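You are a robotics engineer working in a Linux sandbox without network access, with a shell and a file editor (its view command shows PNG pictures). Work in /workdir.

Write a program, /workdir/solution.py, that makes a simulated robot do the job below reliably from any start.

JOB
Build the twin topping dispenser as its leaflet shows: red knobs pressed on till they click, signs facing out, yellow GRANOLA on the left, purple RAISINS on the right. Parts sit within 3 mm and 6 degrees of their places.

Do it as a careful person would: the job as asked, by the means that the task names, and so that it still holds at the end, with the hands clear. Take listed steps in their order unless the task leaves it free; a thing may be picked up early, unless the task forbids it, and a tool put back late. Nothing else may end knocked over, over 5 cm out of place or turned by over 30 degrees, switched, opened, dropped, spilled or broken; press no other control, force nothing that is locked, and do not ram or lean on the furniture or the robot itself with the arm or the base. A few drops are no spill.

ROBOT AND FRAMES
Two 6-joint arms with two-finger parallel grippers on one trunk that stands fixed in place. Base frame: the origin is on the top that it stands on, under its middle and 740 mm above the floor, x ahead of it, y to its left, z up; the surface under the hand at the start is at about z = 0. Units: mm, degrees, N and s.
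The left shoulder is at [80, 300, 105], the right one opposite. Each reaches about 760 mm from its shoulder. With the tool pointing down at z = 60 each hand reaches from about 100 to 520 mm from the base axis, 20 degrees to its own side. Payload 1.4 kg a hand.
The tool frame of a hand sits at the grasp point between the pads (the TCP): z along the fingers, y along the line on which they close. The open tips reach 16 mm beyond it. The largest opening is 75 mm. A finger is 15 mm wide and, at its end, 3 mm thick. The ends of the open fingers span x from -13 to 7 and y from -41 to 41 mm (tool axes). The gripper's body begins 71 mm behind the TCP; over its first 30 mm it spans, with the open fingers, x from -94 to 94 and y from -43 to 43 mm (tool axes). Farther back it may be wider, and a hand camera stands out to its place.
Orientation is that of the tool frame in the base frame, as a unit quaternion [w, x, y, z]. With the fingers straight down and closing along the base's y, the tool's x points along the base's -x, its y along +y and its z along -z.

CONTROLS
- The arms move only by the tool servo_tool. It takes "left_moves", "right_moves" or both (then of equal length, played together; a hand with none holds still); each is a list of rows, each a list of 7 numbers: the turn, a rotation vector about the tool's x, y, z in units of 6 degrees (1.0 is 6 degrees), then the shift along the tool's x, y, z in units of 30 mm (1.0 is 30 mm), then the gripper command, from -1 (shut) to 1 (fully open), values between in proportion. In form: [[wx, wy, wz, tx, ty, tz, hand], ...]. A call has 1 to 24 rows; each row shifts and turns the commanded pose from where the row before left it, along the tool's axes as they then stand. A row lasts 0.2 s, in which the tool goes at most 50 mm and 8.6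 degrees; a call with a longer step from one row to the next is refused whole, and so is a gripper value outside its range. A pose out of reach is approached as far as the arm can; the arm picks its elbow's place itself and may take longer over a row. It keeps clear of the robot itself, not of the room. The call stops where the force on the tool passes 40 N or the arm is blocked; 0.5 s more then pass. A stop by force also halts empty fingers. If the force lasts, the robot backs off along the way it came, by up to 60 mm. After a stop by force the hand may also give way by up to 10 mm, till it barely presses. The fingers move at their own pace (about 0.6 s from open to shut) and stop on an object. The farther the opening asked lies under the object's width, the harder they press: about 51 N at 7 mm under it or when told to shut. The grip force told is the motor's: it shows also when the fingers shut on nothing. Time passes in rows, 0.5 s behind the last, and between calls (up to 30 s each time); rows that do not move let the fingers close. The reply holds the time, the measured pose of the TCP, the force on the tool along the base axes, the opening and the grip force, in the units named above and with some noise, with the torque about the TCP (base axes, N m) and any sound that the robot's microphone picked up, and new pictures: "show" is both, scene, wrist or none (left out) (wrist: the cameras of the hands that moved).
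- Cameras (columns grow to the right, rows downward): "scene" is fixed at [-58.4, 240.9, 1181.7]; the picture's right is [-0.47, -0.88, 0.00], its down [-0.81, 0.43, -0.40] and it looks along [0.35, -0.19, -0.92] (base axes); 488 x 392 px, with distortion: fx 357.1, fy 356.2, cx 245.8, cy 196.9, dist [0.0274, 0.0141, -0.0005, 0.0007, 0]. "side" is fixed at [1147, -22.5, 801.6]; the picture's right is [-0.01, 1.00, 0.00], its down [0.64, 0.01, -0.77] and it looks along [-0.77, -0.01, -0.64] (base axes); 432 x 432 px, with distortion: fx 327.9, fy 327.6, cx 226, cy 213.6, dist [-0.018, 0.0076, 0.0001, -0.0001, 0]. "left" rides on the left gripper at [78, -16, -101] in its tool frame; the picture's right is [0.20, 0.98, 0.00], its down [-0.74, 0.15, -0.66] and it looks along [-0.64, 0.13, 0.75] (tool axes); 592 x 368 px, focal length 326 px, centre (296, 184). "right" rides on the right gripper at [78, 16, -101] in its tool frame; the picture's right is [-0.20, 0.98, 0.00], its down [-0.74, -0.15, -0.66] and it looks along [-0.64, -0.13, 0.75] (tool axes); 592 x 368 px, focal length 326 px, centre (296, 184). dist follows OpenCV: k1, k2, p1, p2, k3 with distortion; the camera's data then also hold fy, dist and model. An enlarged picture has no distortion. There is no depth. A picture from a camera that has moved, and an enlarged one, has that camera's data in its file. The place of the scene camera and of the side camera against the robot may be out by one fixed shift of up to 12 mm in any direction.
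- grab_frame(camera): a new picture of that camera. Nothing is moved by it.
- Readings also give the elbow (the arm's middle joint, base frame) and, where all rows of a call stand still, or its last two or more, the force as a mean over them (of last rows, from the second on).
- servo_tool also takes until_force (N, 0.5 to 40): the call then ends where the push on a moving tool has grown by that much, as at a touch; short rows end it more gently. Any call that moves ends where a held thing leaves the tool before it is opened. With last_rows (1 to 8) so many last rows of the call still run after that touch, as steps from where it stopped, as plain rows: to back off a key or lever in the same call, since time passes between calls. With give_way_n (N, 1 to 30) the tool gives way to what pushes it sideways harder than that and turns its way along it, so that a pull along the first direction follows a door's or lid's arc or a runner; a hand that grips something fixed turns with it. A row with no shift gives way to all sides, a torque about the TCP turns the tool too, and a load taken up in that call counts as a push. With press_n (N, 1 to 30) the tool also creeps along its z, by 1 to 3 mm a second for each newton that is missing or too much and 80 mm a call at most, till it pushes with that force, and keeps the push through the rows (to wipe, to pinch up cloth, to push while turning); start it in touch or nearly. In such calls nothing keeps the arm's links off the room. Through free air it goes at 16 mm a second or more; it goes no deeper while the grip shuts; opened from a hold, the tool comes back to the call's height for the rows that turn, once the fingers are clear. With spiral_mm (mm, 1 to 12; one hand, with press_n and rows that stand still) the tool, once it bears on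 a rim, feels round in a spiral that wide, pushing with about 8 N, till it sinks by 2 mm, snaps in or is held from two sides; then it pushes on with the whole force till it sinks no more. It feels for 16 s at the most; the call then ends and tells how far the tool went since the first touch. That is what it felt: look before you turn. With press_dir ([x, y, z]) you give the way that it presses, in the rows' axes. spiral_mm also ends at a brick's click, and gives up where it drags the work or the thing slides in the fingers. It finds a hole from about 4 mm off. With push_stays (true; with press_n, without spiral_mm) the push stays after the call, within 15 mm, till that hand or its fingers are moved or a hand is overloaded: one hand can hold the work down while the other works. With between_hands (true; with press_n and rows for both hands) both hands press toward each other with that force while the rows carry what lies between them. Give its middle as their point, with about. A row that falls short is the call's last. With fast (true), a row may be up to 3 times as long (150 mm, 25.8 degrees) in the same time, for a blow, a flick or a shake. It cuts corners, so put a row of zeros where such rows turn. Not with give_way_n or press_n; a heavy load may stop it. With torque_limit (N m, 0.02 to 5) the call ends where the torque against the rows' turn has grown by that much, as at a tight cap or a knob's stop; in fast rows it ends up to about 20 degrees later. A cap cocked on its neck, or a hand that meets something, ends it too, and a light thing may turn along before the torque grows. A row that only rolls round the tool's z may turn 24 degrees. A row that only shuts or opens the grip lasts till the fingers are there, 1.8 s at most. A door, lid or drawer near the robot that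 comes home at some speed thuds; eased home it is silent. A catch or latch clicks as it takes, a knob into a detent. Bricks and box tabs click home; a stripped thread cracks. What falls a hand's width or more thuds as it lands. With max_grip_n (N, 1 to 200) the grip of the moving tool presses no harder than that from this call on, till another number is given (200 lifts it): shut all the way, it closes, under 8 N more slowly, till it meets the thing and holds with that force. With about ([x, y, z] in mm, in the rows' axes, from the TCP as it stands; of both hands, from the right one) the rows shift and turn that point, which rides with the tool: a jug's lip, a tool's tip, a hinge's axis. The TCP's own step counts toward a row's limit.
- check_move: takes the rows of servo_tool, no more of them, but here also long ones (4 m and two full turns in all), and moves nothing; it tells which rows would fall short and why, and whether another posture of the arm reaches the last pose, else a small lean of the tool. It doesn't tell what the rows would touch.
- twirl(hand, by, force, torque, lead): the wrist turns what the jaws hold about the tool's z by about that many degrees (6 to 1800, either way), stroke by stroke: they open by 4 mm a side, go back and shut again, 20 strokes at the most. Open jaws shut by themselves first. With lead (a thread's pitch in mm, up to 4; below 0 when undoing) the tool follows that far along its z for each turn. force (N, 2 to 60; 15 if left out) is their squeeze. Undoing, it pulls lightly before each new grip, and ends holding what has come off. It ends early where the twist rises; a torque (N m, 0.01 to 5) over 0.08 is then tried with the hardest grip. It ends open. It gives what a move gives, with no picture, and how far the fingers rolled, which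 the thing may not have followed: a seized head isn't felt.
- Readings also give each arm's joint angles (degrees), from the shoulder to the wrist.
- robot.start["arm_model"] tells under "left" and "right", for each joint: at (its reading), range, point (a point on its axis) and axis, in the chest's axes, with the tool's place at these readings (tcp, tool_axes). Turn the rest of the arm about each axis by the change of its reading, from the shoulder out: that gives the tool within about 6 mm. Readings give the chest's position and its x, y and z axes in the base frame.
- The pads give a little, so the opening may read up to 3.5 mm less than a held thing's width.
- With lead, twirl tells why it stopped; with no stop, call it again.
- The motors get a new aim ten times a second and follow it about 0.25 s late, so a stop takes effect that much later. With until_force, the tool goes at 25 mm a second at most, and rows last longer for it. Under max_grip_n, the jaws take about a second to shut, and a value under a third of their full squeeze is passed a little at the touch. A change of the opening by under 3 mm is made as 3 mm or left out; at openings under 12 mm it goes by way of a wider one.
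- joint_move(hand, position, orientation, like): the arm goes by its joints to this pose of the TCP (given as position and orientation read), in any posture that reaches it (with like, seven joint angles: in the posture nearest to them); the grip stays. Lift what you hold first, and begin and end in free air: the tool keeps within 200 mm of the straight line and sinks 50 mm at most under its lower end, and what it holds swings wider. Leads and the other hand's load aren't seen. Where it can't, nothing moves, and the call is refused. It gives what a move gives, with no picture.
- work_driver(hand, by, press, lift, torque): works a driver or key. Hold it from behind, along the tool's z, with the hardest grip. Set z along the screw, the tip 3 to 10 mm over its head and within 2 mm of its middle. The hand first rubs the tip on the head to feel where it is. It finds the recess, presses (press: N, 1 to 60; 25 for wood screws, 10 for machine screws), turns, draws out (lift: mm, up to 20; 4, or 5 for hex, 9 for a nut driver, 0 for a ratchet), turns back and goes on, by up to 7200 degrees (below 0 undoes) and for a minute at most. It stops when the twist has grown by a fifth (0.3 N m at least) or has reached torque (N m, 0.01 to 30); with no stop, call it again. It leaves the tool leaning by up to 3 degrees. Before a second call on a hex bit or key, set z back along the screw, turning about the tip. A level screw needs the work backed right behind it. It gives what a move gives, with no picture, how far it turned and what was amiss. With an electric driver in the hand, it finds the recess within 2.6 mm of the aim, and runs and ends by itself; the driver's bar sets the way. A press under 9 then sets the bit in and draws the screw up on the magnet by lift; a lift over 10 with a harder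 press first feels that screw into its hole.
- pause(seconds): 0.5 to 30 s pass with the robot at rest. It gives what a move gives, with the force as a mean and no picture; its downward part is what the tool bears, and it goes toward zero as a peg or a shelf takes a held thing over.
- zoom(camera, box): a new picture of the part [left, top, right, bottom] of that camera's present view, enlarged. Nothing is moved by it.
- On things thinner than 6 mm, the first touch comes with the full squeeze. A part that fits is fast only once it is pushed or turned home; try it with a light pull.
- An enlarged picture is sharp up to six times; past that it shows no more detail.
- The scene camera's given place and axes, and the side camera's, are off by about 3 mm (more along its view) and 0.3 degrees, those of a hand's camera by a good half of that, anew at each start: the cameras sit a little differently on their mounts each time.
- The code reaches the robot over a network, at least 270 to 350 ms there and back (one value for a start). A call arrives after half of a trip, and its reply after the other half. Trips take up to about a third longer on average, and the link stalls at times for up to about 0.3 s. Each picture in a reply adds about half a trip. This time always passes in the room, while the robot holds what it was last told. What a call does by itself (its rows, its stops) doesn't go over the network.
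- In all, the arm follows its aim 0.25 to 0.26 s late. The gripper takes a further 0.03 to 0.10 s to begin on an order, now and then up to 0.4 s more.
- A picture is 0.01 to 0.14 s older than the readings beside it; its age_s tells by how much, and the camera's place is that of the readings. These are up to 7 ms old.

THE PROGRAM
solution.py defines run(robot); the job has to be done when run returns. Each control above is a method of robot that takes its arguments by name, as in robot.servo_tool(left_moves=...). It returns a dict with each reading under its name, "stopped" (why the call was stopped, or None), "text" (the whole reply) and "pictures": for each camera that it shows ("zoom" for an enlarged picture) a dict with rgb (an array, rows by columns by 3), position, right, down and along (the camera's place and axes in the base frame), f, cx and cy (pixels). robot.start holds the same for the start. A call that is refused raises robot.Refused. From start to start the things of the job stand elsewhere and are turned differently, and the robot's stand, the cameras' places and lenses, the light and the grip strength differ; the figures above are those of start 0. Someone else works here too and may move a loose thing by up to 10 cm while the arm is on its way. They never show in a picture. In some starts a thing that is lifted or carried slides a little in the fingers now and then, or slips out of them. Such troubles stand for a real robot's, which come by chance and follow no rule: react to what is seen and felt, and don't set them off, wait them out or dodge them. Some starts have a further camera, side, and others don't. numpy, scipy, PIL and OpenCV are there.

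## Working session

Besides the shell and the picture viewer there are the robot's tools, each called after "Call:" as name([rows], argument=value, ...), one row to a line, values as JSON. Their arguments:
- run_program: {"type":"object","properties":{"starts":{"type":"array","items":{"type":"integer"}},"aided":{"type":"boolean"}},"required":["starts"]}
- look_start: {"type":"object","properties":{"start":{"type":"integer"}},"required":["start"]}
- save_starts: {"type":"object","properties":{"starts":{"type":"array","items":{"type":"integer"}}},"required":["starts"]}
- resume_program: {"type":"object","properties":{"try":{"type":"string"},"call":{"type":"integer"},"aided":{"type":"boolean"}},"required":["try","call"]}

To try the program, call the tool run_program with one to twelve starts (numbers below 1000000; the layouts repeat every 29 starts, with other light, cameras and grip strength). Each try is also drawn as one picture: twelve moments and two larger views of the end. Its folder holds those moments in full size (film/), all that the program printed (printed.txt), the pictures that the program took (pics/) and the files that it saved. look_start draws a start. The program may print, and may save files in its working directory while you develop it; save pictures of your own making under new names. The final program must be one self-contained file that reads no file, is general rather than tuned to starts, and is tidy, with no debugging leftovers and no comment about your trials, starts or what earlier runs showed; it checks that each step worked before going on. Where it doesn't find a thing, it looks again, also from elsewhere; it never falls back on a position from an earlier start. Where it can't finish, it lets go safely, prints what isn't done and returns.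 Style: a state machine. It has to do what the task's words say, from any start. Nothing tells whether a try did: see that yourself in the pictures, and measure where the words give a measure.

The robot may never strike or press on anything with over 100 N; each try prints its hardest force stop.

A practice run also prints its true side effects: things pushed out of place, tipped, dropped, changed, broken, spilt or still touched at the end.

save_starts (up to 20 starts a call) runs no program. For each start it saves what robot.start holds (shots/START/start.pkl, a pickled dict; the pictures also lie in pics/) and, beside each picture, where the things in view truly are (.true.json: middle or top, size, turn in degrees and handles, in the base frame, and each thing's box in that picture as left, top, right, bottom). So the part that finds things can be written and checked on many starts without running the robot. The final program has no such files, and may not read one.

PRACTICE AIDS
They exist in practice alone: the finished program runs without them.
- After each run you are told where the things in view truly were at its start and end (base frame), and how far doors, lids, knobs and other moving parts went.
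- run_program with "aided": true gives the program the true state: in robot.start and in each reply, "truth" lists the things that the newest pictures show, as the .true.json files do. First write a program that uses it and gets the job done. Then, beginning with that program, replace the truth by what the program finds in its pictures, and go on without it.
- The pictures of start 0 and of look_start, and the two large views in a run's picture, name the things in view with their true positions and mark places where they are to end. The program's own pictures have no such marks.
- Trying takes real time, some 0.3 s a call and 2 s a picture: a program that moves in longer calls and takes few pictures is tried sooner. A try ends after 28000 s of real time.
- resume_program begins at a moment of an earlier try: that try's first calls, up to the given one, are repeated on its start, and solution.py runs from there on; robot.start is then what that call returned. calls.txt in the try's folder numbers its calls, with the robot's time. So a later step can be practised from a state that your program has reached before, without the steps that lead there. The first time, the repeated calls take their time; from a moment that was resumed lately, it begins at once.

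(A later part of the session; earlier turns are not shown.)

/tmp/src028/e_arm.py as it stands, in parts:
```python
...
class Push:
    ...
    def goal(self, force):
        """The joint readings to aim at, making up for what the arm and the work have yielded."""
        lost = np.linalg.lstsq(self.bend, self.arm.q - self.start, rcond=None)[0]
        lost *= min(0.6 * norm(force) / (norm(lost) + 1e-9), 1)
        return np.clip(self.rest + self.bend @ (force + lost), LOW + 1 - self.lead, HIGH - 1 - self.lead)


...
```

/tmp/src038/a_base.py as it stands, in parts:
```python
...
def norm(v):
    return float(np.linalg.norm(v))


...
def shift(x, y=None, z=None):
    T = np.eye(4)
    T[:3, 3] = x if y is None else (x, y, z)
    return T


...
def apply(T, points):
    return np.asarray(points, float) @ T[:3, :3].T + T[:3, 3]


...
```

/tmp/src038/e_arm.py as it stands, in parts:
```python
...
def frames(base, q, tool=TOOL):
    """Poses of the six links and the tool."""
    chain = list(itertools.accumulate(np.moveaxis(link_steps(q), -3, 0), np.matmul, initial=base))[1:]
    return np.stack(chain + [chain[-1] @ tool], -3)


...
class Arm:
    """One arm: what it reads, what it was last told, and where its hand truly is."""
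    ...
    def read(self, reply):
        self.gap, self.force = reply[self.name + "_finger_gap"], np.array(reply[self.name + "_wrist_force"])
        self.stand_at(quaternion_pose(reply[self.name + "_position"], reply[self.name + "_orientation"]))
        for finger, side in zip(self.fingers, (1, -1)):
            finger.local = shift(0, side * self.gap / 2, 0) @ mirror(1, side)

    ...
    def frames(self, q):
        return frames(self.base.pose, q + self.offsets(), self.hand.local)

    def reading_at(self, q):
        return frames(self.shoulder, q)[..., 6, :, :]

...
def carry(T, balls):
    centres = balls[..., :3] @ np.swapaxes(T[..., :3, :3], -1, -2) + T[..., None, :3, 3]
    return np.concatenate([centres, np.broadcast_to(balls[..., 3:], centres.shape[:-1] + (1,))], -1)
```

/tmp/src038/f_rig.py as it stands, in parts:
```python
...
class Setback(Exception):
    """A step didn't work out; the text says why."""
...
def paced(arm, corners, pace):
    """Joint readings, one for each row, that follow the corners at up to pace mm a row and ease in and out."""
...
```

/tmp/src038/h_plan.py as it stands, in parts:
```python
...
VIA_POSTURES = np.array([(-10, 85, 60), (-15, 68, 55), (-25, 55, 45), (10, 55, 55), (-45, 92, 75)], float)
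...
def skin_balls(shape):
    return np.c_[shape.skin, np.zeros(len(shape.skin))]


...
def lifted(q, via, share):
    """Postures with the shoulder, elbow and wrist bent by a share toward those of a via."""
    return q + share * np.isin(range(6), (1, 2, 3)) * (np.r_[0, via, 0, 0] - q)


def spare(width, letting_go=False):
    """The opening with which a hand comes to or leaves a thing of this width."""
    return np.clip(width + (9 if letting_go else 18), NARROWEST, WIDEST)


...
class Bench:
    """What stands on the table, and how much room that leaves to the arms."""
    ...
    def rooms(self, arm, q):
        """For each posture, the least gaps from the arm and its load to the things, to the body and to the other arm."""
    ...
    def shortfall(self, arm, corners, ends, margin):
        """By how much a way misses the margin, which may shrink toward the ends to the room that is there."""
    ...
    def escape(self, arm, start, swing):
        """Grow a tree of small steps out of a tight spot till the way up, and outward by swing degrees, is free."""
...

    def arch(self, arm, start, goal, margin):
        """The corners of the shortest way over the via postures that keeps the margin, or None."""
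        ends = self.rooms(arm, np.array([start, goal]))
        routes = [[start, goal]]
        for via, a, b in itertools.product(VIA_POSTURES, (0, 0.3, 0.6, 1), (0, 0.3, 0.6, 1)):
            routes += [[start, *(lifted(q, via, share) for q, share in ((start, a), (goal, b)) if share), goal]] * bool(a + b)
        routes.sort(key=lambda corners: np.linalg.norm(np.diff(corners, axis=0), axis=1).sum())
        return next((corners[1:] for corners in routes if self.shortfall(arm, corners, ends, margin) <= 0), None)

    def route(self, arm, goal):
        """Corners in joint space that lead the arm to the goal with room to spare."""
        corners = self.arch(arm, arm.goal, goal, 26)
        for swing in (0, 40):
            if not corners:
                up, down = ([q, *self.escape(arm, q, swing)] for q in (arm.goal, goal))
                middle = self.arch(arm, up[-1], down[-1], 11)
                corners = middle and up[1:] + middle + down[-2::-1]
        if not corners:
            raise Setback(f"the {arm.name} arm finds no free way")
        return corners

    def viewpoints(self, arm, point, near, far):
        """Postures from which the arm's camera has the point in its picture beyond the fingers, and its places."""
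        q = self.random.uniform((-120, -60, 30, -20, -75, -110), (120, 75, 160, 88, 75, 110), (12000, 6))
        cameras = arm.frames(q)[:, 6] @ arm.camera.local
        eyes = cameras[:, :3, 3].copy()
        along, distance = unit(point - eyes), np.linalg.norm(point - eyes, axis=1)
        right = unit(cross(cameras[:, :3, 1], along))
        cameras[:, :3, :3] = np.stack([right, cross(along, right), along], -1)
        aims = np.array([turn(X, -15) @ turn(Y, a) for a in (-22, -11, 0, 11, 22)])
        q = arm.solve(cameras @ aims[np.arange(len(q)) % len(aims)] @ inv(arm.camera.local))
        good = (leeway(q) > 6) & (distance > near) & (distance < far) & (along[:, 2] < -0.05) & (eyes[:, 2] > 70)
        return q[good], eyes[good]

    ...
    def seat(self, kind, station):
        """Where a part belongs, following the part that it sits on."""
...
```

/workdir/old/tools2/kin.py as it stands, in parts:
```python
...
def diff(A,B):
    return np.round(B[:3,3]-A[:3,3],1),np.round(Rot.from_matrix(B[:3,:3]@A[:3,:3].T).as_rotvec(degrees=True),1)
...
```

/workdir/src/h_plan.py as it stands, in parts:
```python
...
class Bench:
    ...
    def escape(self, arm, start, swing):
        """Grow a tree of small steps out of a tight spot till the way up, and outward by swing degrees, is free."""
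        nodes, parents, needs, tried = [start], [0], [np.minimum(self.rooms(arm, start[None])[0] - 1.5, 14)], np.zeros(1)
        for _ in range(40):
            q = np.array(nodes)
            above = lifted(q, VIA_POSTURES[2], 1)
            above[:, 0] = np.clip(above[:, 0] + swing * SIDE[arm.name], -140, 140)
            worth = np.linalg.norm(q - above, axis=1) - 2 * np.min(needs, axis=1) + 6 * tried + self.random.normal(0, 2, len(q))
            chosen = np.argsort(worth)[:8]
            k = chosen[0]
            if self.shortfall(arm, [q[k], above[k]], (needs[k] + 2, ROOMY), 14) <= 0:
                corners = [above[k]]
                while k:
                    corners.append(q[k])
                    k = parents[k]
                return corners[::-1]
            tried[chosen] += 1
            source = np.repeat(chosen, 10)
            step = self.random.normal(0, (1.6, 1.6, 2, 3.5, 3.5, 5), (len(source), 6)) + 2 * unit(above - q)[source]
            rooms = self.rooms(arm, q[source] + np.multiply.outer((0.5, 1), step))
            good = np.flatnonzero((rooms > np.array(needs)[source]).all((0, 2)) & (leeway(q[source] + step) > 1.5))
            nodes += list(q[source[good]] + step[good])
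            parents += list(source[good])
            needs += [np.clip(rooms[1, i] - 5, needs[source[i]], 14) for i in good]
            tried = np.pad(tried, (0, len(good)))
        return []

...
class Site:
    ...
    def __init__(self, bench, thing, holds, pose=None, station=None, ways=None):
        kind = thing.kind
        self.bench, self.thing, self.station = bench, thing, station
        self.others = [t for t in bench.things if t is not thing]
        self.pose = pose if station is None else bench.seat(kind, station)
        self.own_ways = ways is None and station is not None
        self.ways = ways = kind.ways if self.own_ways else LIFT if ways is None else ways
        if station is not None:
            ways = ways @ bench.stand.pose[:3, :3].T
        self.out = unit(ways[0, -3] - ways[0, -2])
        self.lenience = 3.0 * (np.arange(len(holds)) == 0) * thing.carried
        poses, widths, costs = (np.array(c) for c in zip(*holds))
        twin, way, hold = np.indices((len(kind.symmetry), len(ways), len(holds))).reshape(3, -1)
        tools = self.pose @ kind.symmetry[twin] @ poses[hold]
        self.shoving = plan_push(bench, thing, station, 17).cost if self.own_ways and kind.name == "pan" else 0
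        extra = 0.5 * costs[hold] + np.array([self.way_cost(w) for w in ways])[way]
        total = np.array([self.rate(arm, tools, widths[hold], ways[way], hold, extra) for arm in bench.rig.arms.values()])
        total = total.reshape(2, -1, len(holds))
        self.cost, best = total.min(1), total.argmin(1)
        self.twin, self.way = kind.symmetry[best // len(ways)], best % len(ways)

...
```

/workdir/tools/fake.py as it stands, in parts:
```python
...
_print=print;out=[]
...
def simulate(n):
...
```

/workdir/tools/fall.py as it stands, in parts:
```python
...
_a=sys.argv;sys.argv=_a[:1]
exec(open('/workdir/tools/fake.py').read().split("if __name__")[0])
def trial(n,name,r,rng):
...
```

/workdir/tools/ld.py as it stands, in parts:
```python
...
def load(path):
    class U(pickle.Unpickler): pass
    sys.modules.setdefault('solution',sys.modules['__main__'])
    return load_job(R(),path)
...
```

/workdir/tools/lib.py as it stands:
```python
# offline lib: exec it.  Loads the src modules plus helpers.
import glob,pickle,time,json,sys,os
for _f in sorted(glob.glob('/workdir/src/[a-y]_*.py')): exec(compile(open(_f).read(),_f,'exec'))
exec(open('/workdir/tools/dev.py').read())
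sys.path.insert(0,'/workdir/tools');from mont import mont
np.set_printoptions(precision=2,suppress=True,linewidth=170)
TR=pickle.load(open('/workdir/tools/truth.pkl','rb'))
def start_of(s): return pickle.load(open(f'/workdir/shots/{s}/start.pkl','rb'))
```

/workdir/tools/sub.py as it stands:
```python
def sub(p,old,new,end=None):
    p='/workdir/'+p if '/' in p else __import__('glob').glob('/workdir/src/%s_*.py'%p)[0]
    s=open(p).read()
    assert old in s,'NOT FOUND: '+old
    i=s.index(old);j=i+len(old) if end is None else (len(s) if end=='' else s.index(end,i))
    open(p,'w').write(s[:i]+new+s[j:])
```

```bash
cd /workdir && cat src/g_kinds.py && cat tools/fake.py && cat tools/mk.sh
```

```text
# ---------------------------------------------------------------- how each kind of part is held and put in

PAD = np.array([-2.0, 0.0, 8.0])


def pinch(point, axis, width, cost=0.0, depth=PAD[2]):
    """Holds (tool pose in the part, width, cost) that close along an axis on a point, from all around that axis."""
    axis = unit(axis)
    first = unit(cross(axis, X if abs(axis[2]) > 0.9 else Z))
    frame = axes_pose(point, first, axis, cross(first, axis))
    return [(frame @ flip @ lean @ shift(-PAD[0], 0, -depth), width, cost) for flip in turns(Z, 2) for lean in turns(Y, 40)]


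def pushes(point, lowest, cost):
    """Holds in which the fingertips, a little apart, stand before a point to push it along y."""
    finger = FINGER_BALLS + (0, NARROWEST / 2, 0, 0)
    holds = []
    for lean, side, roll in itertools.product(range(0, 61, 15), range(-60, 61, 20), turns(Z, 8)):
        tool = turn(X, 180 + lean) @ turn(Y, side) @ roll
        x, y, z, r = carry(tool, np.vstack([finger, finger * (1, -1, 1, 1)])).T
        rise = lowest - (z - r).min()
        first = np.argmax(np.where(z + rise - r < 2 * point[2] - lowest, y + r, -np.inf))
        holds.append((moved(tool, (point[0] - x[first], point[1] - 1 - y[first] - r[first], rise)), 0.0, cost))
    return holds


def shallow(point, axis, width, face, cost):
    """Holds that close along an axis on a flat thing and reach almost through to its far face, at point."""
    holds = []
    for tool, _, _ in pinch(point, axis, width):
        tips = carry(tool, FINGER_BALLS * (1, 0, 1, 1))
        first = tips[np.argmin(tips[:, :3] @ face - tips[:, 3])]
        holds += [(moved(tool, point + first[3] * face - first[:3]), width, cost)] * int(tool[:3, 2] @ face < -0.75)
    return holds


def downward(heights, drops=(0,)):
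    """Ways straight down, one for each height at which the part may be let go."""
    return [[(0, 0, h) for h in (*heights, drop)] for drop in drops]


SIGNS, BASES = ("granola", "raisins"), ("housing", "hopper")
HALF_TURN = turn(Z, 180)
LOOKALIKES = {"stand": [HALF_TURN], "pan": [HALF_TURN], "housing": [turn(Z, 90)], "wheel": [HALF_TURN],
              "hopper": list(turns(Z, 4)[1:])}
UPSIDE_DOWN = {"housing": [hinged((0, 0, 20), axis, 180) for axis in (X, unit(X + Y))]}

PLAY = {"pan": (2.2, 7, 4), "chute": (1.5, 1.5, 5), "housing": (2, 2, 4), "wheel": (1.8, 1.4, 4), "knob": (1.3, 4, 1.3),
        "hopper": (2, 2, 4), "granola": (1.3, 2, 4), "raisins": (1.3, 2, 4), "cover": (2.4, 2.4, 4)}
THRUST = np.array([0, 1, -0.55])
FALLS = {"pan": [(182.9, 0)], "chute": [(180, 0), (76.2, 0)], "housing": [(180, 0), (90, 0), (0, 90)], "wheel": [(-58, 0)],
         "knob": [(61, 0), (180, 0)], "hopper": [(180, 0), (-90, 0), (0, 90), (0, -90), (96, 0)],
         "granola": [(90, 0), (-90, 0)], "raisins": [(90, 0), (-90, 0)], "cover": [(151, 0), (180, 0)]}
SPINS = {"chute": Z, "knob": Z, "wheel": Y}
WEIGHTS = {"hopper": 1.3, "granola": 0.1, "raisins": 0.1}
CLARITY = {"hopper": 0.64, "leaflet": 0.8}
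LEANS = {"pan": hinged((0, 52, 0), X, -1.8), **dict.fromkeys(SIGNS, hinged((0, 2, 0), X, 4))}
MISFITS = {"pan": [shift(0, -4, 0), shift(0, -9, 0), shift(0, 3, 0) @ hinged((0, -52, 0), X, 4.4),
                   shift(3.5, 0, 0) @ hinged((-37, 0, 0), Y, -4.3), shift(-3.5, 0, 0) @ hinged((37, 0, 0), Y, 4.3)],
           "wheel": [shift(0, 0, 4), shift(0, 0, 9), turn(Y, 20), turn(Y, 40)],
           **dict.fromkeys(SIGNS, [shift(0, 0, 12), shift(0, 0, 25)])}


class Kind:
    """Each way lists offsets from the seat: those where the part is lined up, one just inside the base part,
    and the one where it is let go."""

    def __init__(self, name, shape, symmetry=None, holds=(), seat=None, base=None, ways=()):
        self.name, self.shape, self.seat, self.base = name, shape, seat, base
        self.symmetry = np.eye(4)[None] if symmetry is None else symmetry
        self.looks = [np.eye(4)] + LOOKALIKES.get(name, [])
        self.misfits = [np.eye(4)] + MISFITS.get(name, [shift(0, 0, 4), shift(0, 0, 9)])
        self.weight, self.lean, self.clarity = WEIGHTS.get(name, 0.5), LEANS.get(name, np.eye(4)), CLARITY.get(name, 1)
        self.ways = np.array(ways, float)
        rests = [turn(X, a) @ turn(Y, b) for a, b in [(0, 0), *FALLS.get(name, [])]]
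        self.rests = [moved(R, -Z * apply(R, shape.hull)[:, 2].min()) for R in rests]
        self.perches = self.rests[:2 if name == "knob" else 1]
        self.delivered = moved(self.rests[0], 4 * Z * (name in SIGNS))
        twins = {min(map(tuple, (self.symmetry @ hold[0] + 1e-4).round(1).reshape(-1, 16))): hold for hold in holds}
        self.holds = list(twins.values())
        self.play, self.spin = np.array(PLAY.get(name, (1, 1, 1))), SPINS.get(name, np.zeros(3))
        self.pushes = [] if name != "pan" else pushes((0, shape.lower[1], 14), 8, 0) \
            + [h for x in (-28, 28) for h in pushes((x, -54.4, 14), 8, 4)]
        self.lead = shape.skin[shape.skin[:, 2] < 26]

    def period(self, rest):
        """The turn on the table after which the thing looks the same again."""
        return 360 / np.isclose((rest @ self.symmetry @ inv(rest))[:, 2, 2], 1).sum()

    def twin(self, pose, like):
        """Of the poses that look the same as this one, the one nearest to like."""
        twins = pose @ self.symmetry
        best = twins[np.argmax((twins[:, :3, :3] * like[:3, :3]).sum((1, 2)))]
        return best @ turn(self.spin * rotvec(inv(best) @ like))


def make_kinds():
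    quarters = turns(Z, 4)[:, :3, :3]
    pan = pinch((0, -65.5, 16), X, 27.2, 0, 10) + pinch((0, 53.2, 13), Y, 2.4, 1, 10) \
        + [h for x in (-38.8, 38.8) for y in (0, -37) for h in pinch((x, y, 14), X, 2.4, 1 - y / 37, 10)] \
        + [h for x in (-24, 24) for h in pinch((x, -53.2, 13), Y, 2.4, 2, 10)]
    housing = pinch((0, 0, 28), X, 58) + pinch((0, 0, 22), Y, 58, 1) + pinch((27.5, 0, 33), X, 3, 4) \
        + [h for x in (-15, 15) for h in pinch((x, 27.5, 34), Y, 3, 6, 10)]
    wheel = pinch((0, 0, 17), X, 24.6) + pinch((9.25, 0, 16), Y, 44, 2, 10) + pinch((0, -41, 0), X, 10, 1.5)
    hopper = [h for R in quarters for y in (-27, 0, 27) for h in pinch(R @ (46.75, y, 94), R @ X, 2.5, abs(y) / 15)]
    sign = pinch((0, 0, 33), Y, 4, 0.5, 11) + pinch((0, 0, 32), X, 50, 0, 11) \
        + [h for side in (1, -1) for h in shallow(np.array([0, -1.4 * side, 29]), X, 50, side * Y, 3)]
    cover = [h for a in range(0, 90, 18) for h in pinch((0, 0, 23), turn(Z, a)[:3, 0], 23.4, 0, 9)]
    along_wall = [[(0, -11, 42), (0, -0.2, 29), (0, -0.2, 20.5), (0, 0.6, drop)] for drop in (14, 17, 20)]
    signs = [Kind(name, sign_shape(tint), None, sign, shift(0, -50.7, 195), "hopper", along_wall)
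             for name, tint in zip(SIGNS, ("yellow", "purple"))]
    under_shelf = [[(x, y, z), (0, short, z), (0, short, 10), (0, short, drop), (0, end, drop)]
                   for x, y in ((0, -87), (-120, -25), (120, -25)) for z in (18, 40)
                   for short, end, drop in ((-8, 1.5, 0.7), (-20, -17, 1.5))]
    kinds = [
        Kind("stand", stand_shape()), Kind("rack", rack_shape(), turns(Z, 2)), Kind("leaflet", leaflet_shape()),
        Kind("pan", pan_shape(), None, pan, shift(0, -18.7, 9.8), None, under_shelf),
        Kind("chute", chute_shape(), turns(Z, 24), pinch((0, 0, 33), X, 57) + pinch((0, 0, 17), X, 43.4, 2), shift(0, 0, 57.4), None,
             downward((62, 31, 23), (0, 8, 12, 16))),
        Kind("housing", housing_shape(), turns(Z, 2), housing, shift(0, 0, 95.4), None, downward((32, 16, 6), (0, 3))),
        Kind("wheel", wheel_shape(), turns(Y, 6), wheel, shift(0, 0, 127.6), "housing", downward((44, 19.5, 7), (0, 3))),
        Kind("knob", knob_shape(), turns(Z, 24), pinch((0, 0, 22), X, 40.8) + pinch((0, 0, 22), X, 40.8, 5, 12),
             shift(0, -38.5, 127.6) @ ALONG_Y, "wheel", [[(0, -y, 0) for y in (32, 18, 9, 4)]]),
        Kind("hopper", hopper_shape(), None, hopper, shift(0, 0, 127.6), "housing", downward((34, 11.5, 2))),
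        *signs,
        Kind("cover", cover_shape(), turns(Z, 4), cover, shift(0, 0, 226.6), "hopper", downward((24, 10, 3), (0, 2)))]
    return {kind.name: kind for kind in kinds}


STOCK = {"leaflet": 1, "stand": 1, "pan": 2, "wheel": 2, "knob": 2, "granola": 1, "raisins": 1, "rack": 1, "housing": 2,
         "cover": 2, "chute": 2, "hopper": 2}
STEPS = (("pan", "pan"), ("chute", "chute"), ("housing", "housing"), ("wheel", "wheel"), ("knob", "knob"),
         ("hopper", "hopper"), SIGNS, ("cover", "cover"))


class Thing(Node):
    """A thing that lies on the table, rides in a hand, or sits at a station of the stand."""

    def __init__(self, kind, pose):
        super().__init__(pose, shape=kind.shape)
        self.kind, self.station, self.relays, self.looks, self.votes = kind, None, 0, kind.looks, 0
        self.handled = self.fell = self.tumbled = self.unread = self.proven = self.stuck = False

    def lie_at(self, pose):
        self.ride_on(None, pose)
        self.tumbled, self.unread = pose[2, 2] < 0.9, self.kind.name in SIGNS
        self.looks, self.votes = self.kind.looks + UPSIDE_DOWN.get(self.kind.name, []) * self.fell, 0

    def ride_on(self, parent, pose):
        self.parent = parent
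        self.pose = pose

    @property
    def carried(self):
        return self.parent is not None and not isinstance(self.parent, Thing)

    @property
    def middle(self):
        return apply(self.pose, self.shape.middle)
# fake.py "layouts" [skip kinds...] : run the state machine on an ideal robot with perfect sight
exec(open('/workdir/tools/lib.py').read())
import traceback
from scipy.spatial.transform import Rotation as Rot
_K=make_kinds();make_kinds=lambda:_K
FRICTION=FRICTION*.01
for _k in _K.values(): _k.weight=0
SH=np.array(eval(os.environ.get('SH','0,0')+',0'),float)
VERB=os.environ.get('V')
class Fake:
    class Refused(Exception): pass
    def __init__(s,n):
        s.start=start_of(n);s.t=0;s.T={h:quaternion_pose(s.start[h+'_position'],s.start[h+'_orientation']) for h in SIDE};s.gap={h:75. for h in SIDE}
    def reply(s,text=''):
        r=dict(text=text,stopped=None)
        for h in SIDE:
            x,y,z,w=Rot.from_matrix(s.T[h][:3,:3]).as_quat();r.update({h+'_position':s.T[h][:3,3].copy(),h+'_orientation':[w,x,y,z],h+'_finger_gap':s.gap[h],h+'_wrist_force':[0,0,0]})
        return r
    def check_move(s,**k):
        for rows in k.values(): assert len(rows)<=24 and np.isfinite(rows).all()
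        return s.reply()
    def servo_tool(s,**k):
        for h in SIDE:
            rows=k.get(h+'_moves')
            if rows:
                assert len(rows)<=24 and np.isfinite(rows).all()
                for r in rows:
                    assert norm(r[:3])*6<=8.6 and norm(r[3:6])*30<=50 and abs(r[6])<=1
                    s.T[h]=s.T[h]@untwist(np.r_[np.multiply(r[:3],6),np.multiply(r[3:6],30)])
                a=s.job.rig.arms[h];s.gap[h]=(rows[-1][6]+1)*37.5
                if s.gap[h]==0 and (a.load or s.job.state.__name__=='grasp'): s.gap[h]=max(s.job.move.width-1,2.)
                n=len(rows)
        s.t+=n*.2+.9
        return s.reply('heard: snap' if s.job.state.__name__=='press' else '')
class F:
    def evidence(s,t): return 99
Sight.look=lambda s,*a,**k:F()
Sight.lettering=lambda s,v,t:(-1,20)
Sight.reconsider=lambda s,v,t:setattr(t,'fell',False);Sight.convinces=lambda s,t:True;Rig.view=lambda *a:None
def survey(job):
    b=job.bench
    for arm in job.arms:
        goal=outward(arm,ASIDE if arm.load is None else HOME)
        if norm(arm.goal-goal)>1: job.travel(arm,goal)
    if not b.things:
        for k,T in truth_poses(TR[job.n]): job.sight.add(b.kinds[k],moved(T,SH))
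        y=(b.all('cover')[0].pose[1,3]+b.all('cover')[1].pose[1,3])/2;job.sight.add(b.kinds['leaflet'],flat(558,y,-90))
        ys=[t.middle[1] for t in b.things];c=b.chart;g=np.moveaxis(np.indices(c.SIZE),0,-1)*c.CELL+c.LOW
        c.cells=np.uint8(np.where((g[...,0]<760)&(g[...,0]>-60)&(g[...,1]>min(ys)-110)&(g[...,1]<max(ys)+110),1,2));c.measure()
        while 'knob' in job.sight.missing():
            t=Thing(b.kinds['knob'],np.eye(4));sp=min(b.free_spots(t),key=lambda p:norm(p-(200,min(ys)+150)));job.sight.add(t.kind,flat(*sp,0))
        for t in b.things: t.proven=True
        for arm in job.arms: job.travel(arm,outward(arm,HOME))
    for t in b.lost[:]: job.sight.add(t.kind,flat(*t.pose[:2,3],yaw_of(t.pose))@t.kind.rests[0]);t.proven=True
    if job.carrier: return job.carry if job.fumbles<3 else job.lay_aside
    return job.choose
Job.survey=survey
_print=print;out=[]
def print(*a):
    t=' '.join(map(str,a))
    if not re.match(r'\w+ \d: \[|lettering',t): out.append('<'+t+'>')
_note=Job.note
def note(s,e):
    if not isinstance(e,Setback): _print(traceback.format_exc()[-700:]);raise SystemExit
    _note(s,e)
Job.note=note
def simulate(n):
    r=Fake(n);job=r.job=Job(r);job.n=n;job.sight.views=[None];t0=time.process_time();out.clear()
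    while job.state:
        name=job.state.__name__;m=job.move
        if VERB: _print(name,m and (m.thing.kind.name,m.arm.name,job.station,round(m.cost,1)))
        if name in('release','leave_knob','set_down','shove'): out.append(dict(release='',leave_knob='' if job.hold else 'U',set_down='R',shove='P')[name]+m.thing.kind.name[:3]+m.arm.name[0].upper()+'%.0f'%m.cost)
        if name=='recover': pickle.dump(([(t.kind.name,t.pose,t.station) for t in job.bench.things]),open('/tmp/fake%d.pkl'%n,'wb'))
        job.step()
    _print(n,'t%d cpu%d'%(r.t,time.process_time()-t0),' '.join(k for k,_ in itertools.groupby(out))[:900],flush=True)
if __name__=='__main__':
    STEPS=tuple(s for s in STEPS if s[0] not in sys.argv[2:])
    for n in eval(sys.argv[1]): simulate(n)
#!/bin/bash
# dev build: tools/mk.sh "conf dict" [experiment.py]
cd /workdir; echo "${1:-{\}}" > tools/conf.txt; cat src/[a-y]_*.py tools/dev.py tools/harness.py $2 > solution.py; python -m py_compile solution.py
```

```bash
cd /workdir && python - <<'E'
exec(open('/workdir/tools/sub.py').read())
sub('tools/fake.py',"""                a=s.job.rig.arms[h];s.gap""","""                    a=s.job.rig.arms[h]
                    if a.load: HZ.append((a.load.kind.name,apply(s.T[h]@a.load.local,a.load.shape.skin)[:,2].min()))
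                a=s.job.rig.arms[h];s.gap""")
sub('tools/fake.py',"VERB=os.environ.get('V')","VERB=os.environ.get('V');HZ=[]")
sub('tools/fake.py',"""    _print(n,'t%d cpu%d'%(r.t,time.process_time()-t0),""","""    z=np.array([v for k,v in HZ]);zz=' '.join('%s%d'%(k[:2],max(v for kk,v in HZ if kk==k)) for k in dict(HZ));HZ.clear()
    _print(n,'rows',len(z),[int((z>h).sum()) for h in (150,250,350,450)],zz)
    _print(n,'t%d cpu%d'%(r.t,time.process_time()-t0),""")
E
(python tools/fake.py "[28,0,9]" > /tmp/f1.txt 2>&1 & python tools/fake.py "[1,14,7]" > /tmp/f2.txt 2>&1; wait); cat /tmp/f1.txt /tmp/f2.txt
```

```text
28 rows 997 [434, 253, 159, 125] pa611 ch588 ho183 wh196 kn610 ho632 ra289 gr335 co334
28 t856 cpu66 panL4 RpanR6 panR1 chuR2 houL0 houR0 wheL1 wheR3 knoR0 knoL1 RhopR6 hopR1 RhopL8 hopR1 raiL2 graL2 covL0 covR0
0 rows 832 [413, 232, 144, 113] pa608 ch195 ho198 wh187 kn610 ho563 ra288 gr331 co327
0 t761 cpu57 panL0 panR1 chuR2 houL0 houR0 wheR2 wheL3 knoL0 knoR0 RhopL6 hopL1 hopR2 raiR2 graL4 covL0 covR0
9 rows 1285 [491, 211, 121, 90] pa656 ch232 ho609 wh216 kn240 ho353 ra276 gr597 co364
9 t1008 cpu160 RpanR7 panR2 RpanR7 panR1 chuR2 houR0 houR1 RwheR6 wheR1 wheR4 RknoR4 knoR0 RknoR4 knoR0 RhopL7 hopR0 RhopR11 RhopR9 hopR0 RraiR11 raiR3 RgraR11 graR3 covR0
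1 rows 981 [350, 109, 49, 36] pa529 ch182 ho172 wh183 kn252 gr368 ra236 ho526 co291
1 t821 cpu94 RpanR7 panR1 panL9 chuR2 houR0 wheR2 knoL2 RknoR4 knoL0 RgraR0 RraiR0 hopR1 RhopR8 hopR2 raiR4 RgraR15 graR2 covR0 covR2
14 rows 1185 [547, 251, 156, 118] pa546 ch184 ho261 wh206 kn590 ho201 gr270 ra641 co331
14 t901 cpu132 RpanR6 panL1 RpanL6 panL1 chuL2 houL0 wheL3 RwheL6 wheL1 RknoR4 knoL0 RknoL4 knoR0 hopL0 hopR2 RgraL11 graL3 RraiL11 raiL3 covL0
7 rows 914 [409, 213, 133, 106] pa616 ch590 ho609 wh189 kn596 ho198 gr282 ra323 co368
7 t840 cpu40 panL1 RpanR7 panR2 chuR2 chuL2 houR0 houL0 wheR1 knoR1 hopR1 hopL1 graL2 raiL2 covR0 covL0
```

```bash
cd /workdir && cat > /tmp/r1.py <<'E'
import sys
sys.argv=['x']
src=open('/workdir/tools/fake.py').read().replace("if __name__=='__main__':","if False:")
exec(src)
CASES=[]
_route=Bench.route;_esc=Bench.escape;ESC=[0]
def esc(s,*a): ESC[0]+=1;return _esc(s,*a)
Bench.escape=esc
def route(s,arm,goal):
    ESC[0]=0;t=time.process_time()
    c=_route(s,arm,goal)
    if arm.load is not None:
        q=paced(arm,[arm.goal,*c],20);z=carry(arm.frames(q)[:,6]@arm.load.local,skin_balls(arm.load.shape))[...,2].min(1)
        _print(arm.load.kind.name,arm.name,'esc',ESC[0],'n',len(c),'z %d..%d max %d'%(z[0],z[-1],z.max()),'rooms',s.rooms(arm,np.array([arm.goal,goal])).round().tolist(),arm.goal.round(),goal.round(),'%.1fs'%(time.process_time()-t))
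    return c
Bench.route=route
simulate(int(os.environ['N']))
a=Arm.__new__(Arm)
for v in VIA_POSTURES: _print(v,frames(shift(60,0,105),np.r_[0,v,0,0])[6][:3,2:].round(2).T)
E
(N=28 python /tmp/r1.py > /tmp/f1.txt 2>&1 & N=7 python /tmp/r1.py > /tmp/f2.txt 2>&1; wait); cat /tmp/f1.txt; head -19 /tmp/f2.txt
```

```text
pan left esc 0 n 3 z 25..49 max 176 rooms [[20.0, 143.0, 482.0], [15.0, 80.0, 83.0]] [ -4.  18. 102.  60.   0.  -8.] [-80.  28.  80.  72.  -2. 102.] 0.3s
pan right esc 0 n 2 z 20..19 max 97 rooms [[17.0, 15.0, 139.0], [20.0, 92.0, 135.0]] [-51. -33. 145.  67.  18. -87.] [-26.  -6. 128.  50. -16.  63.] 0.0s
pan right esc 2 n 9 z 24..49 max 610 rooms [[18.0, 68.0, 374.0], [11.0, 104.0, 210.0]] [ -4. -19. 138.  58. -27.  86.] [ 61. -16. 129.  55. -22.  59.] 0.6s
chute right esc 0 n 3 z 26..119 max 159 rooms [[20.0, 91.0, 369.0], [19.0, 196.0, 86.0]] [ -4. -14. 133.  34.   1.  -2.] [ 46.  15.  81.  64.  18. -40.] 0.0s
chute right esc 2 n 6 z 25..119 max 590 rooms [[20.0, 43.0, 20.0], [20.0, 182.0, 100.0]] [ 75.  36.  73.  49.  16. -35.] [ 39.  -6. 103.  61. -17.  37.] 0.5s
housing left esc 0 n 3 z 26..127 max 164 rooms [[20.0, 152.0, 259.0], [21.0, 155.0, 74.0]] [-15.   4. 117.  40. -20.  45.] [-55.  16.  78.  69.  21. -51.] 0.0s
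housing right esc 0 n 3 z 26..127 max 184 rooms [[20.0, 19.0, 65.0], [21.0, 141.0, 92.0]] [ 67.  -1. 120.  60.  -9.  84.] [33.  8. 87. 78. -5. 33.] 0.1s
wheel left esc 0 n 3 z 25..151 max 196 rooms [[20.0, 224.0, 318.0], [18.0, 181.0, 100.0]] [ -9.  17. 137. -36. -29. -57.] [-58.  12.  77.  69.  30. -52.] 0.1s
wheel right esc 0 n 3 z 27..151 max 181 rooms [[16.0, 181.0, 143.0], [17.0, 149.0, 116.0]] [22. 41. 62. 69. -4. 23.] [33.  9. 77. 86. -5. 33.] 0.0s
knob right esc 2 n 3 z 21..107 max 610 rooms [[20.0, 85.0, 344.0], [21.0, 91.0, 207.0]] [-27.  10. 128.  69.  26.  42.] [ 74. -39. 140.  47. -48.  68.] 0.5s
knob left esc 0 n 2 z 25..107 max 110 rooms [[20.0, 37.0, 52.0], [21.0, 57.0, 112.0]] [-81.  20. 109.  72.  18.  41.] [-83. -22. 148.   0.  57. -80.] 0.1s
hopper right esc 2 n 3 z 28..20 max 576 rooms [[15.0, 160.0, 205.0], [20.0, 139.0, 205.0]] [-22.  30.  67.  69.  11. -35.] [-20.   5.  99.  69. -17.  69.] 0.4s
hopper right esc 0 n 2 z 24..161 max 190 rooms [[20.0, 43.0, 407.0], [19.0, 171.0, 271.0]] [-23. -29. 131.  44.  13. -19.] [ 50.   2.  73.  80. -27.  45.] 0.0s
hopper left esc 2 n 4 z 20..19 max 635 rooms [[4.0, 219.0, 270.0], [20.0, 116.0, 108.0]] [  4.  47.  49.  42. -16.  17.] [-43. -18. 125.  71.  45. -88.] 0.5s
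hopper right esc 2 n 6 z 26..161 max 568 rooms [[20.0, 107.0, 30.0], [19.0, 141.0, 120.0]] [ 72.  52.  34.  61. -15.  22.] [ 49.   7.  69.  75.  22. -34.] 0.4s
raisins left esc 0 n 3 z 31..236 max 289 rooms [[10.0, 213.0, 388.0], [12.0, 164.0, 137.0]] [-30.  47.  58.  49. -38.  51.] [-62.  20.  54.  64. -17.  24.] 0.1s
granola left esc 0 n 3 z 31..236 max 336 rooms [[10.0, 216.0, 207.0], [12.0, 167.0, 78.0]] [-33.  35.  79.  37. -36.  47.] [-48.  -5.  81.  65. -26.  35.] 0.1s
cover left esc 0 n 2 z 24..250 max 338 rooms [[20.0, 225.0, 274.0], [17.0, 201.0, 65.0]] [ -5.  11. 119.   6.  14. -14.] [-54.   0.  77.  59.  12. -12.] 0.1s
cover right esc 0 n 3 z 26..250 max 288 rooms [[20.0, 224.0, 242.0], [17.0, 180.0, 79.0]] [  1.   9. 122.   5.  12. -12.] [ 42. -17.  91.  63. -17.  18.] 0.1s
28 rows 997 [434, 253, 159, 125] pa611 ch588 ho183 wh196 kn610 ho632 ra289 gr335 co334
28 t856 cpu74 panL4 RpanR6 panR1 chuR2 houL0 houR0 wheL1 wheR3 knoR0 knoL1 RhopR6 hopR1 RhopL8 hopR1 raiL2 graL2 covL0 covR0
[-10.  85.  60.] [[  0.71   0.    -0.71]
 [394.08   0.   285.33]]
[-15.  68.  55.] [[  0.95   0.    -0.31]
 [386.17   0.   439.26]]
[-25.  55.  45.] [[  0.97   0.     0.26]
 [282.47   0.   606.13]]
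[10. 55. 55.] [[  0.87   0.    -0.5 ]
 [508.64   0.   364.65]]
[-45.  92.  75.] [[  0.85   0.    -0.53]
 [212.06   0.   337.99]]
pan left esc 2 n 8 z 23..49 max 616 rooms [[20.0, 73.0, 421.0], [11.0, 37.0, 191.0]] [ -27.  -15.  136.   64.   27. -101.] [-80.  12. 101.  65.  25. -87.] 0.5s
pan right esc 0 n 2 z 20..20 max 95 rooms [[12.0, 220.0, 504.0], [15.0, 52.0, 448.0]] [-22.  24.  97.  44. -33.  63.] [  3. -28. 148.  31.  23. -36.] 0.0s
pan right esc 0 n 3 z 22..49 max 163 rooms [[15.0, 144.0, 516.0], [15.0, 61.0, 95.0]] [-12.  25.  95.  68.   5.  33.] [ 88.  30.  78.  71.  -7. -99.] 0.4s
chute right esc 2 n 13 z 24..119 max 590 rooms [[20.0, 65.0, 23.0], [20.0, 192.0, 92.0]] [79. 21. 96. 36. -2.  5.] [ 53.   9.  88.  63.  19. -41.] 0.6s
chute left esc 0 n 3 z 26..119 max 178 rooms [[20.0, 21.0, 39.0], [20.0, 169.0, 201.0]] [-92.  40.  65.  65. -25.  67.] [-61.  32.  57.  66. -10.  20.] 0.0s
housing right esc 0 n 2 z 24..127 max 153 rooms [[20.0, 24.0, 288.0], [21.0, 138.0, 104.0]] [  5. -34. 143.  61.  15. -56.] [ 41.  -5. 100.  70. -10.  33.] 0.1s
housing left esc 2 n 7 z 22..127 max 614 rooms [[20.0, 27.0, 206.0], [21.0, 107.0, 58.0]] [-85. -21. 138.  62. -27.  86.] [-62.  12.  83.  75.  25. -67.] 0.6s
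wheel right esc 0 n 2 z 26..151 max 191 rooms [[20.0, 205.0, 316.0], [17.0, 142.0, 191.0]] [ 42.  48.  51.  67. -23.  58.] [ 62.  13.  74.  77. -22.  52.] 0.0s
wheel right esc 0 n 3 z 28..151 max 171 rooms [[13.0, 220.0, 134.0], [17.0, 160.0, 92.0]] [19. 26. 86. 51. -6. 19.] [ 41.  -3.  91.  77. -10.  33.] 0.0s
knob right esc 2 n 13 z 26..107 max 597 rooms [[20.0, 51.0, 299.0], [21.0, 11.0, 81.0]] [-28. -37. 156.  15.  -2.   2.] [100. -21. 158. -16. -48. -88.] 0.8s
knob right esc 2 n 10 z 25..107 max 595 rooms [[20.0, 26.0, 122.0], [21.0, 24.0, 179.0]] [ 83. -23. 141.  38.  14. -29.] [109. -13. 146.  69. -61. -65.] 0.6s
hopper right esc 0 n 2 z 22..161 max 177 rooms [[20.0, 218.0, 332.0], [19.0, 137.0, 73.0]] [ -4.  31.  71.  43. -10.  14.] [ 57.  -4.  79.  79. -27.  44.] 0.0s
hopper left esc 0 n 2 z 23..161 max 200 rooms [[12.0, 185.0, 353.0], [19.0, 102.0, 77.0]] [ -0.  28.  71.  73. -26.  72.] [-60.   6.  67.  82. -10.  21.] 0.1s
granola left esc 0 n 3 z 31..236 max 282 rooms [[10.0, 213.0, 176.0], [12.0, 127.0, 90.0]] [-41.  38.  70.  49. -28.  48.] [-64.  -4.  77.  72.  -8.  18.] 0.1s
raisins left esc 0 n 3 z 31..236 max 320 rooms [[10.0, 214.0, 353.0], [12.0, 162.0, 106.0]] [-35.  46.  60.  47. -38.  50.] [-69.  14.  62.  59.  -7.  13.] 0.1s
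cover right esc 0 n 2 z 26..250 max 370 rooms [[20.0, 188.0, 241.0], [17.0, 167.0, 80.0]] [  2.   1. 131.   4.  11. -11.] [ 47. -22.  94.  65. -15.  16.] 0.1s
cover left esc 0 n 3 z 27..250 max 278 rooms [[20.0, 123.0, 271.0], [17.0, 160.0, 68.0]] [-20. -10. 135.  24. -19.  28.] [-58.   2.  71.  72.   6.  -9.] 0.2s
7 rows 914 [409, 213, 133, 106] pa616 ch590 ho609 wh189 kn596 ho198 gr282 ra323 co368
7 t840 cpu39 panL1 RpanR7 panR2 chuR2 chuL2 houR0 houL0 wheR1 knoR1 hopR1 hopL1 graL2 raiL2 covR0 covL0
```

```bash
cd /workdir && cp -r src /tmp/src038b && python - <<'E'
exec(open('/workdir/tools/sub.py').read())
sub('h','''    def arch(self, arm, start, goal, margin):''','''    def arch(self, arm, start, goal, margin):
        """The corners of the shortest and, with a load, lowest way over the via postures that keeps the margin, or None."""
        ends, shares = self.rooms(arm, np.array([start, goal])), (0, 0.15, 0.3, 0.6, 1)
        routes = [[start, goal]]
        for via, a, b in itertools.product(VIA_POSTURES, shares, shares):
            routes += [[start, *(lifted(q, via, share) for q, share in ((start, a), (goal, b)) if share), goal]] * bool(a + b)
        routes.sort(key=lambda corners: np.linalg.norm(np.diff(corners, axis=0), axis=1).sum()
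                    + 0.3 * arm.reading_at(np.array(corners))[:, 2, 3].max() * (arm.load is not None))
        return next((corners[1:] for corners in routes if self.shortfall(arm, corners, ends, margin) <= 0), None)

    def route(self, arm, goal):
        """Corners in joint space that lead the arm to the goal with room to spare."""
        corners = self.arch(arm, arm.goal, goal, 26)
        for swing in (0, 40):
            if not corners:
                up, down = ([q, *self.escape(arm, q, swing)] for q in (arm.goal, goal))
                for rise, fall, margin in ((up[:-1] or up, down[:-1] or down, 20), (up, down, 11)):
                    middle = None if corners else self.arch(arm, rise[-1], fall[-1], margin)
                    corners = corners or middle and rise[1:] + middle + fall[-2::-1]
        if not corners:
            raise Setback(f"the {arm.name} arm finds no free way")
        return corners

''','''    def viewpoints(''')
E
sed -n '/def arch/,/def viewpoints/p' src/h_plan.py | tail -8
(N=28 python /tmp/r1.py > /tmp/f1.txt 2>&1 & N=7 python /tmp/r1.py > /tmp/f2.txt 2>&1; wait); grep -h "esc [24]\|rows\|cpu" /tmp/f1.txt /tmp/f2.txt
```

```text
                for rise, fall, margin in ((up[:-1] or up, down[:-1] or down, 20), (up, down, 11)):
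                    middle = None if corners else self.arch(arm, rise[-1], fall[-1], margin)
                    corners = corners or middle and rise[1:] + middle + fall[-2::-1]
        if not corners:
            raise Setback(f"the {arm.name} arm finds no free way")
        return corners

    def viewpoints(self, arm, point, near, far):
pan right esc 2 n 9 z 25..49 max 148 rooms [[18.0, 68.0, 374.0], [11.0, 104.0, 210.0]] [ -4. -19. 138.  58. -27.  86.] [ 61. -16. 129.  55. -22.  59.] 1.1s
chute right esc 2 n 6 z 25..119 max 209 rooms [[20.0, 43.0, 20.0], [20.0, 182.0, 100.0]] [ 75.  36.  73.  49.  16. -35.] [ 39.  -6. 103.  61. -17.  37.] 0.9s
knob right esc 2 n 3 z 21..107 max 610 rooms [[20.0, 85.0, 344.0], [21.0, 91.0, 207.0]] [-27.  10. 128.  69.  26.  42.] [ 74. -39. 140.  47. -48.  68.] 1.4s
hopper right esc 2 n 1 z 19..20 max 23 rooms [[15.0, 160.0, 205.0], [20.0, 139.0, 205.0]] [-22.  30.  67.  69.  11. -35.] [-20.   5.  99.  69. -17.  69.] 0.7s
hopper left esc 2 n 4 z 20..20 max 635 rooms [[4.0, 219.0, 270.0], [20.0, 116.0, 108.0]] [  4.  47.  49.  42. -16.  17.] [-43. -18. 125.  71.  45. -88.] 1.4s
28 rows 897 [279, 125, 55, 43] pa176 ch205 ho155 wh183 kn610 ho632 ra289 gr335 co334
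28 t805 cpu79 panL4 RpanR6 panR1 chuR2 houL0 houR0 wheL1 wheR3 knoR0 knoL1 RhopR6 hopR1 RhopL8 hopR1 raiL2 graL2 covL0 covR0
pan left esc 2 n 8 z 23..49 max 141 rooms [[20.0, 73.0, 421.0], [11.0, 37.0, 191.0]] [ -27.  -15.  136.   64.   27. -101.] [-80.  12. 101.  65.  25. -87.] 0.9s
chute right esc 2 n 11 z 24..119 max 233 rooms [[20.0, 65.0, 23.0], [20.0, 192.0, 92.0]] [79. 21. 96. 36. -2.  5.] [ 53.   9.  88.  63.  19. -41.] 0.7s
housing left esc 2 n 6 z 22..127 max 143 rooms [[20.0, 27.0, 206.0], [21.0, 107.0, 58.0]] [-85. -21. 138.  62. -27.  86.] [-62.  12.  83.  75.  25. -67.] 1.0s
knob right esc 2 n 12 z 26..107 max 239 rooms [[20.0, 51.0, 299.0], [21.0, 11.0, 81.0]] [-28. -37. 156.  15.  -2.   2.] [100. -21. 158. -16. -48. -88.] 1.2s
knob right esc 2 n 10 z 27..107 max 231 rooms [[20.0, 26.0, 122.0], [21.0, 24.0, 179.0]] [ 83. -23. 141.  38.  14. -29.] [109. -13. 146.  69. -61. -65.] 0.8s
7 rows 795 [235, 49, 0, 0] pa161 ch225 ho155 wh169 kn238 ho201 gr279 ra288 co277
7 t789 cpu44 panL1 RpanR7 panR2 chuR2 chuL2 houR0 houL0 wheR1 knoR1 hopR1 hopL1 graL2 raiL2 covR0 covL0
```

```bash
cd /workdir && python - <<'E'
exec(open('/workdir/tools/sub.py').read())
sub('h','''    def route(self, arm, goal):''','''    def route(self, arm, goal):
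        """Corners in joint space that lead the arm to the goal with room to spare, climbing no higher than it must."""
        corners = self.arch(arm, arm.goal, goal, 26)
        if corners:
            return corners
        for swing in (0, 40):
            ways = [[q, *self.escape(arm, q, swing)] for q in (arm.goal, goal)]
            for share, margin in ((0, 22), (0.2, 22), (0.45, 22), (1, 11)):
                up, down = ([*way[:-1], way[-2] + share * (way[-1] - way[-2])] for way in ways)
                corners = self.arch(arm, up[-1], down[-1], margin)
                if corners:
                    return up[1:] + corners + down[-2::-1]
        raise Setback(f"the {arm.name} arm finds no free way")

''','''    def viewpoints(''')
sub('h','''            tried = np.pad(tried, (0, len(good)))
        return []''','''            tried = np.pad(tried, (0, len(good)))
        return [start]''')
sub('h','''        self.pose = pose if station is None else bench.seat(kind, station)
        self.own_ways = ways is None and station is not None
''','''        self.own_ways = ways is None and station is not None
        self.pose = pose if station is None else bench.seat(kind, station) @ (kind.lean if self.own_ways else np.eye(4))
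''')
E
grep -n "lean" src/[h-j]*.py | grep -v "for lean\|- lean"
(N=28 python /tmp/r1.py > /tmp/f1.txt 2>&1 & N=1 python /tmp/r1.py > /tmp/f2.txt 2>&1; wait); grep -h "esc [24]\|rows\|cpu" /tmp/f1.txt /tmp/f2.txt
```

```text
src/h_plan.py:293:        self.pose = pose if station is None else bench.seat(kind, station) @ (kind.lean if self.own_ways else np.eye(4))
src/h_plan.py:380:            self.twin = self.thing.kind.lean @ self.twin
pan right esc 2 n 47 z 21..27 max 433 rooms [[14.0, 95.0, 16.0], [15.0, 50.0, 100.0]] [ 66.  42.  70.  35.  14. -20.] [ 75.   7. 115.  49. -33.  73.] 2.3s
pan right esc 2 n 5 z 23..49 max 132 rooms [[18.0, 68.0, 466.0], [20.0, 98.0, 70.0]] [ -4. -19. 138.  58. -27.  86.] [ 76.  37.  66.  71. -24.  75.] 1.1s
chute right esc 2 n 8 z 27..119 max 251 rooms [[20.0, 43.0, 42.0], [20.0, 182.0, 94.0]] [ 75.  36.  73.  49.  16. -35.] [ 39.  -6. 103.  61. -17.  37.] 1.1s
knob right esc 2 n 4 z 21..107 max 205 rooms [[20.0, 85.0, 297.0], [21.0, 91.0, 126.0]] [-27.  10. 128.  69.  26.  42.] [ 74. -39. 140.  47. -48.  68.] 1.5s
hopper right esc 2 n 3 z 19..20 max 23 rooms [[15.0, 160.0, 205.0], [20.0, 139.0, 205.0]] [-22.  30.  67.  69.  11. -35.] [-20.   5.  99.  69. -17.  69.] 0.7s
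hopper left esc 2 n 4 z 26..20 max 175 rooms [[4.0, 219.0, 270.0], [20.0, 116.0, 108.0]] [  4.  47.  49.  42. -16.  17.] [-43. -18. 125.  71.  45. -88.] 1.4s
hopper right esc 2 n 16 z 20..161 max 184 rooms [[20.0, 107.0, 44.0], [19.0, 141.0, 65.0]] [ 72.  52.  34.  61. -15.  22.] [ 49.   7.  69.  75.  22. -34.] 0.8s
28 rows 931 [259, 89, 19, 0] pa432 ch250 ho155 wh183 kn209 ho185 ra289 gr335 co334
28 t820 cpu89 RpanL5 panR0 RpanR7 panR2 chuR2 houL0 houR0 wheL1 wheR3 knoR0 knoL1 RhopR6 hopR1 RhopL8 hopR1 raiL2 graL2 covL0 covR0
pan right esc 2 n 7 z 25..49 max 193 rooms [[19.0, 170.0, 466.0], [11.0, 72.0, 225.0]] [-51.  34.  80.  71.  -7. -51.] [ 36.  -8. 124.  68.  -6. -52.] 1.3s
granola right esc 2 n 5 z 26..20 max 273 rooms [[20.0, 195.0, 398.0], [20.0, 117.0, 201.0]] [-36.  21.  96.  65.  -9. -81.] [ 32.  -3. 123.  61.   9.  77.] 1.5s
1 rows 951 [266, 57, 0, 0] pa288 ch150 ho172 wh168 kn210 gr272 ra263 ho173 co288
1 t840 cpu111 RpanR7 panR1 panL8 chuR2 houR0 wheR2 knoL2 RknoR4 knoL0 RgraR0 RraiR0 hopR1 RhopR8 hopR2 RgraR15 graR2 RraiR28 raiL12 covR0 covR2
```

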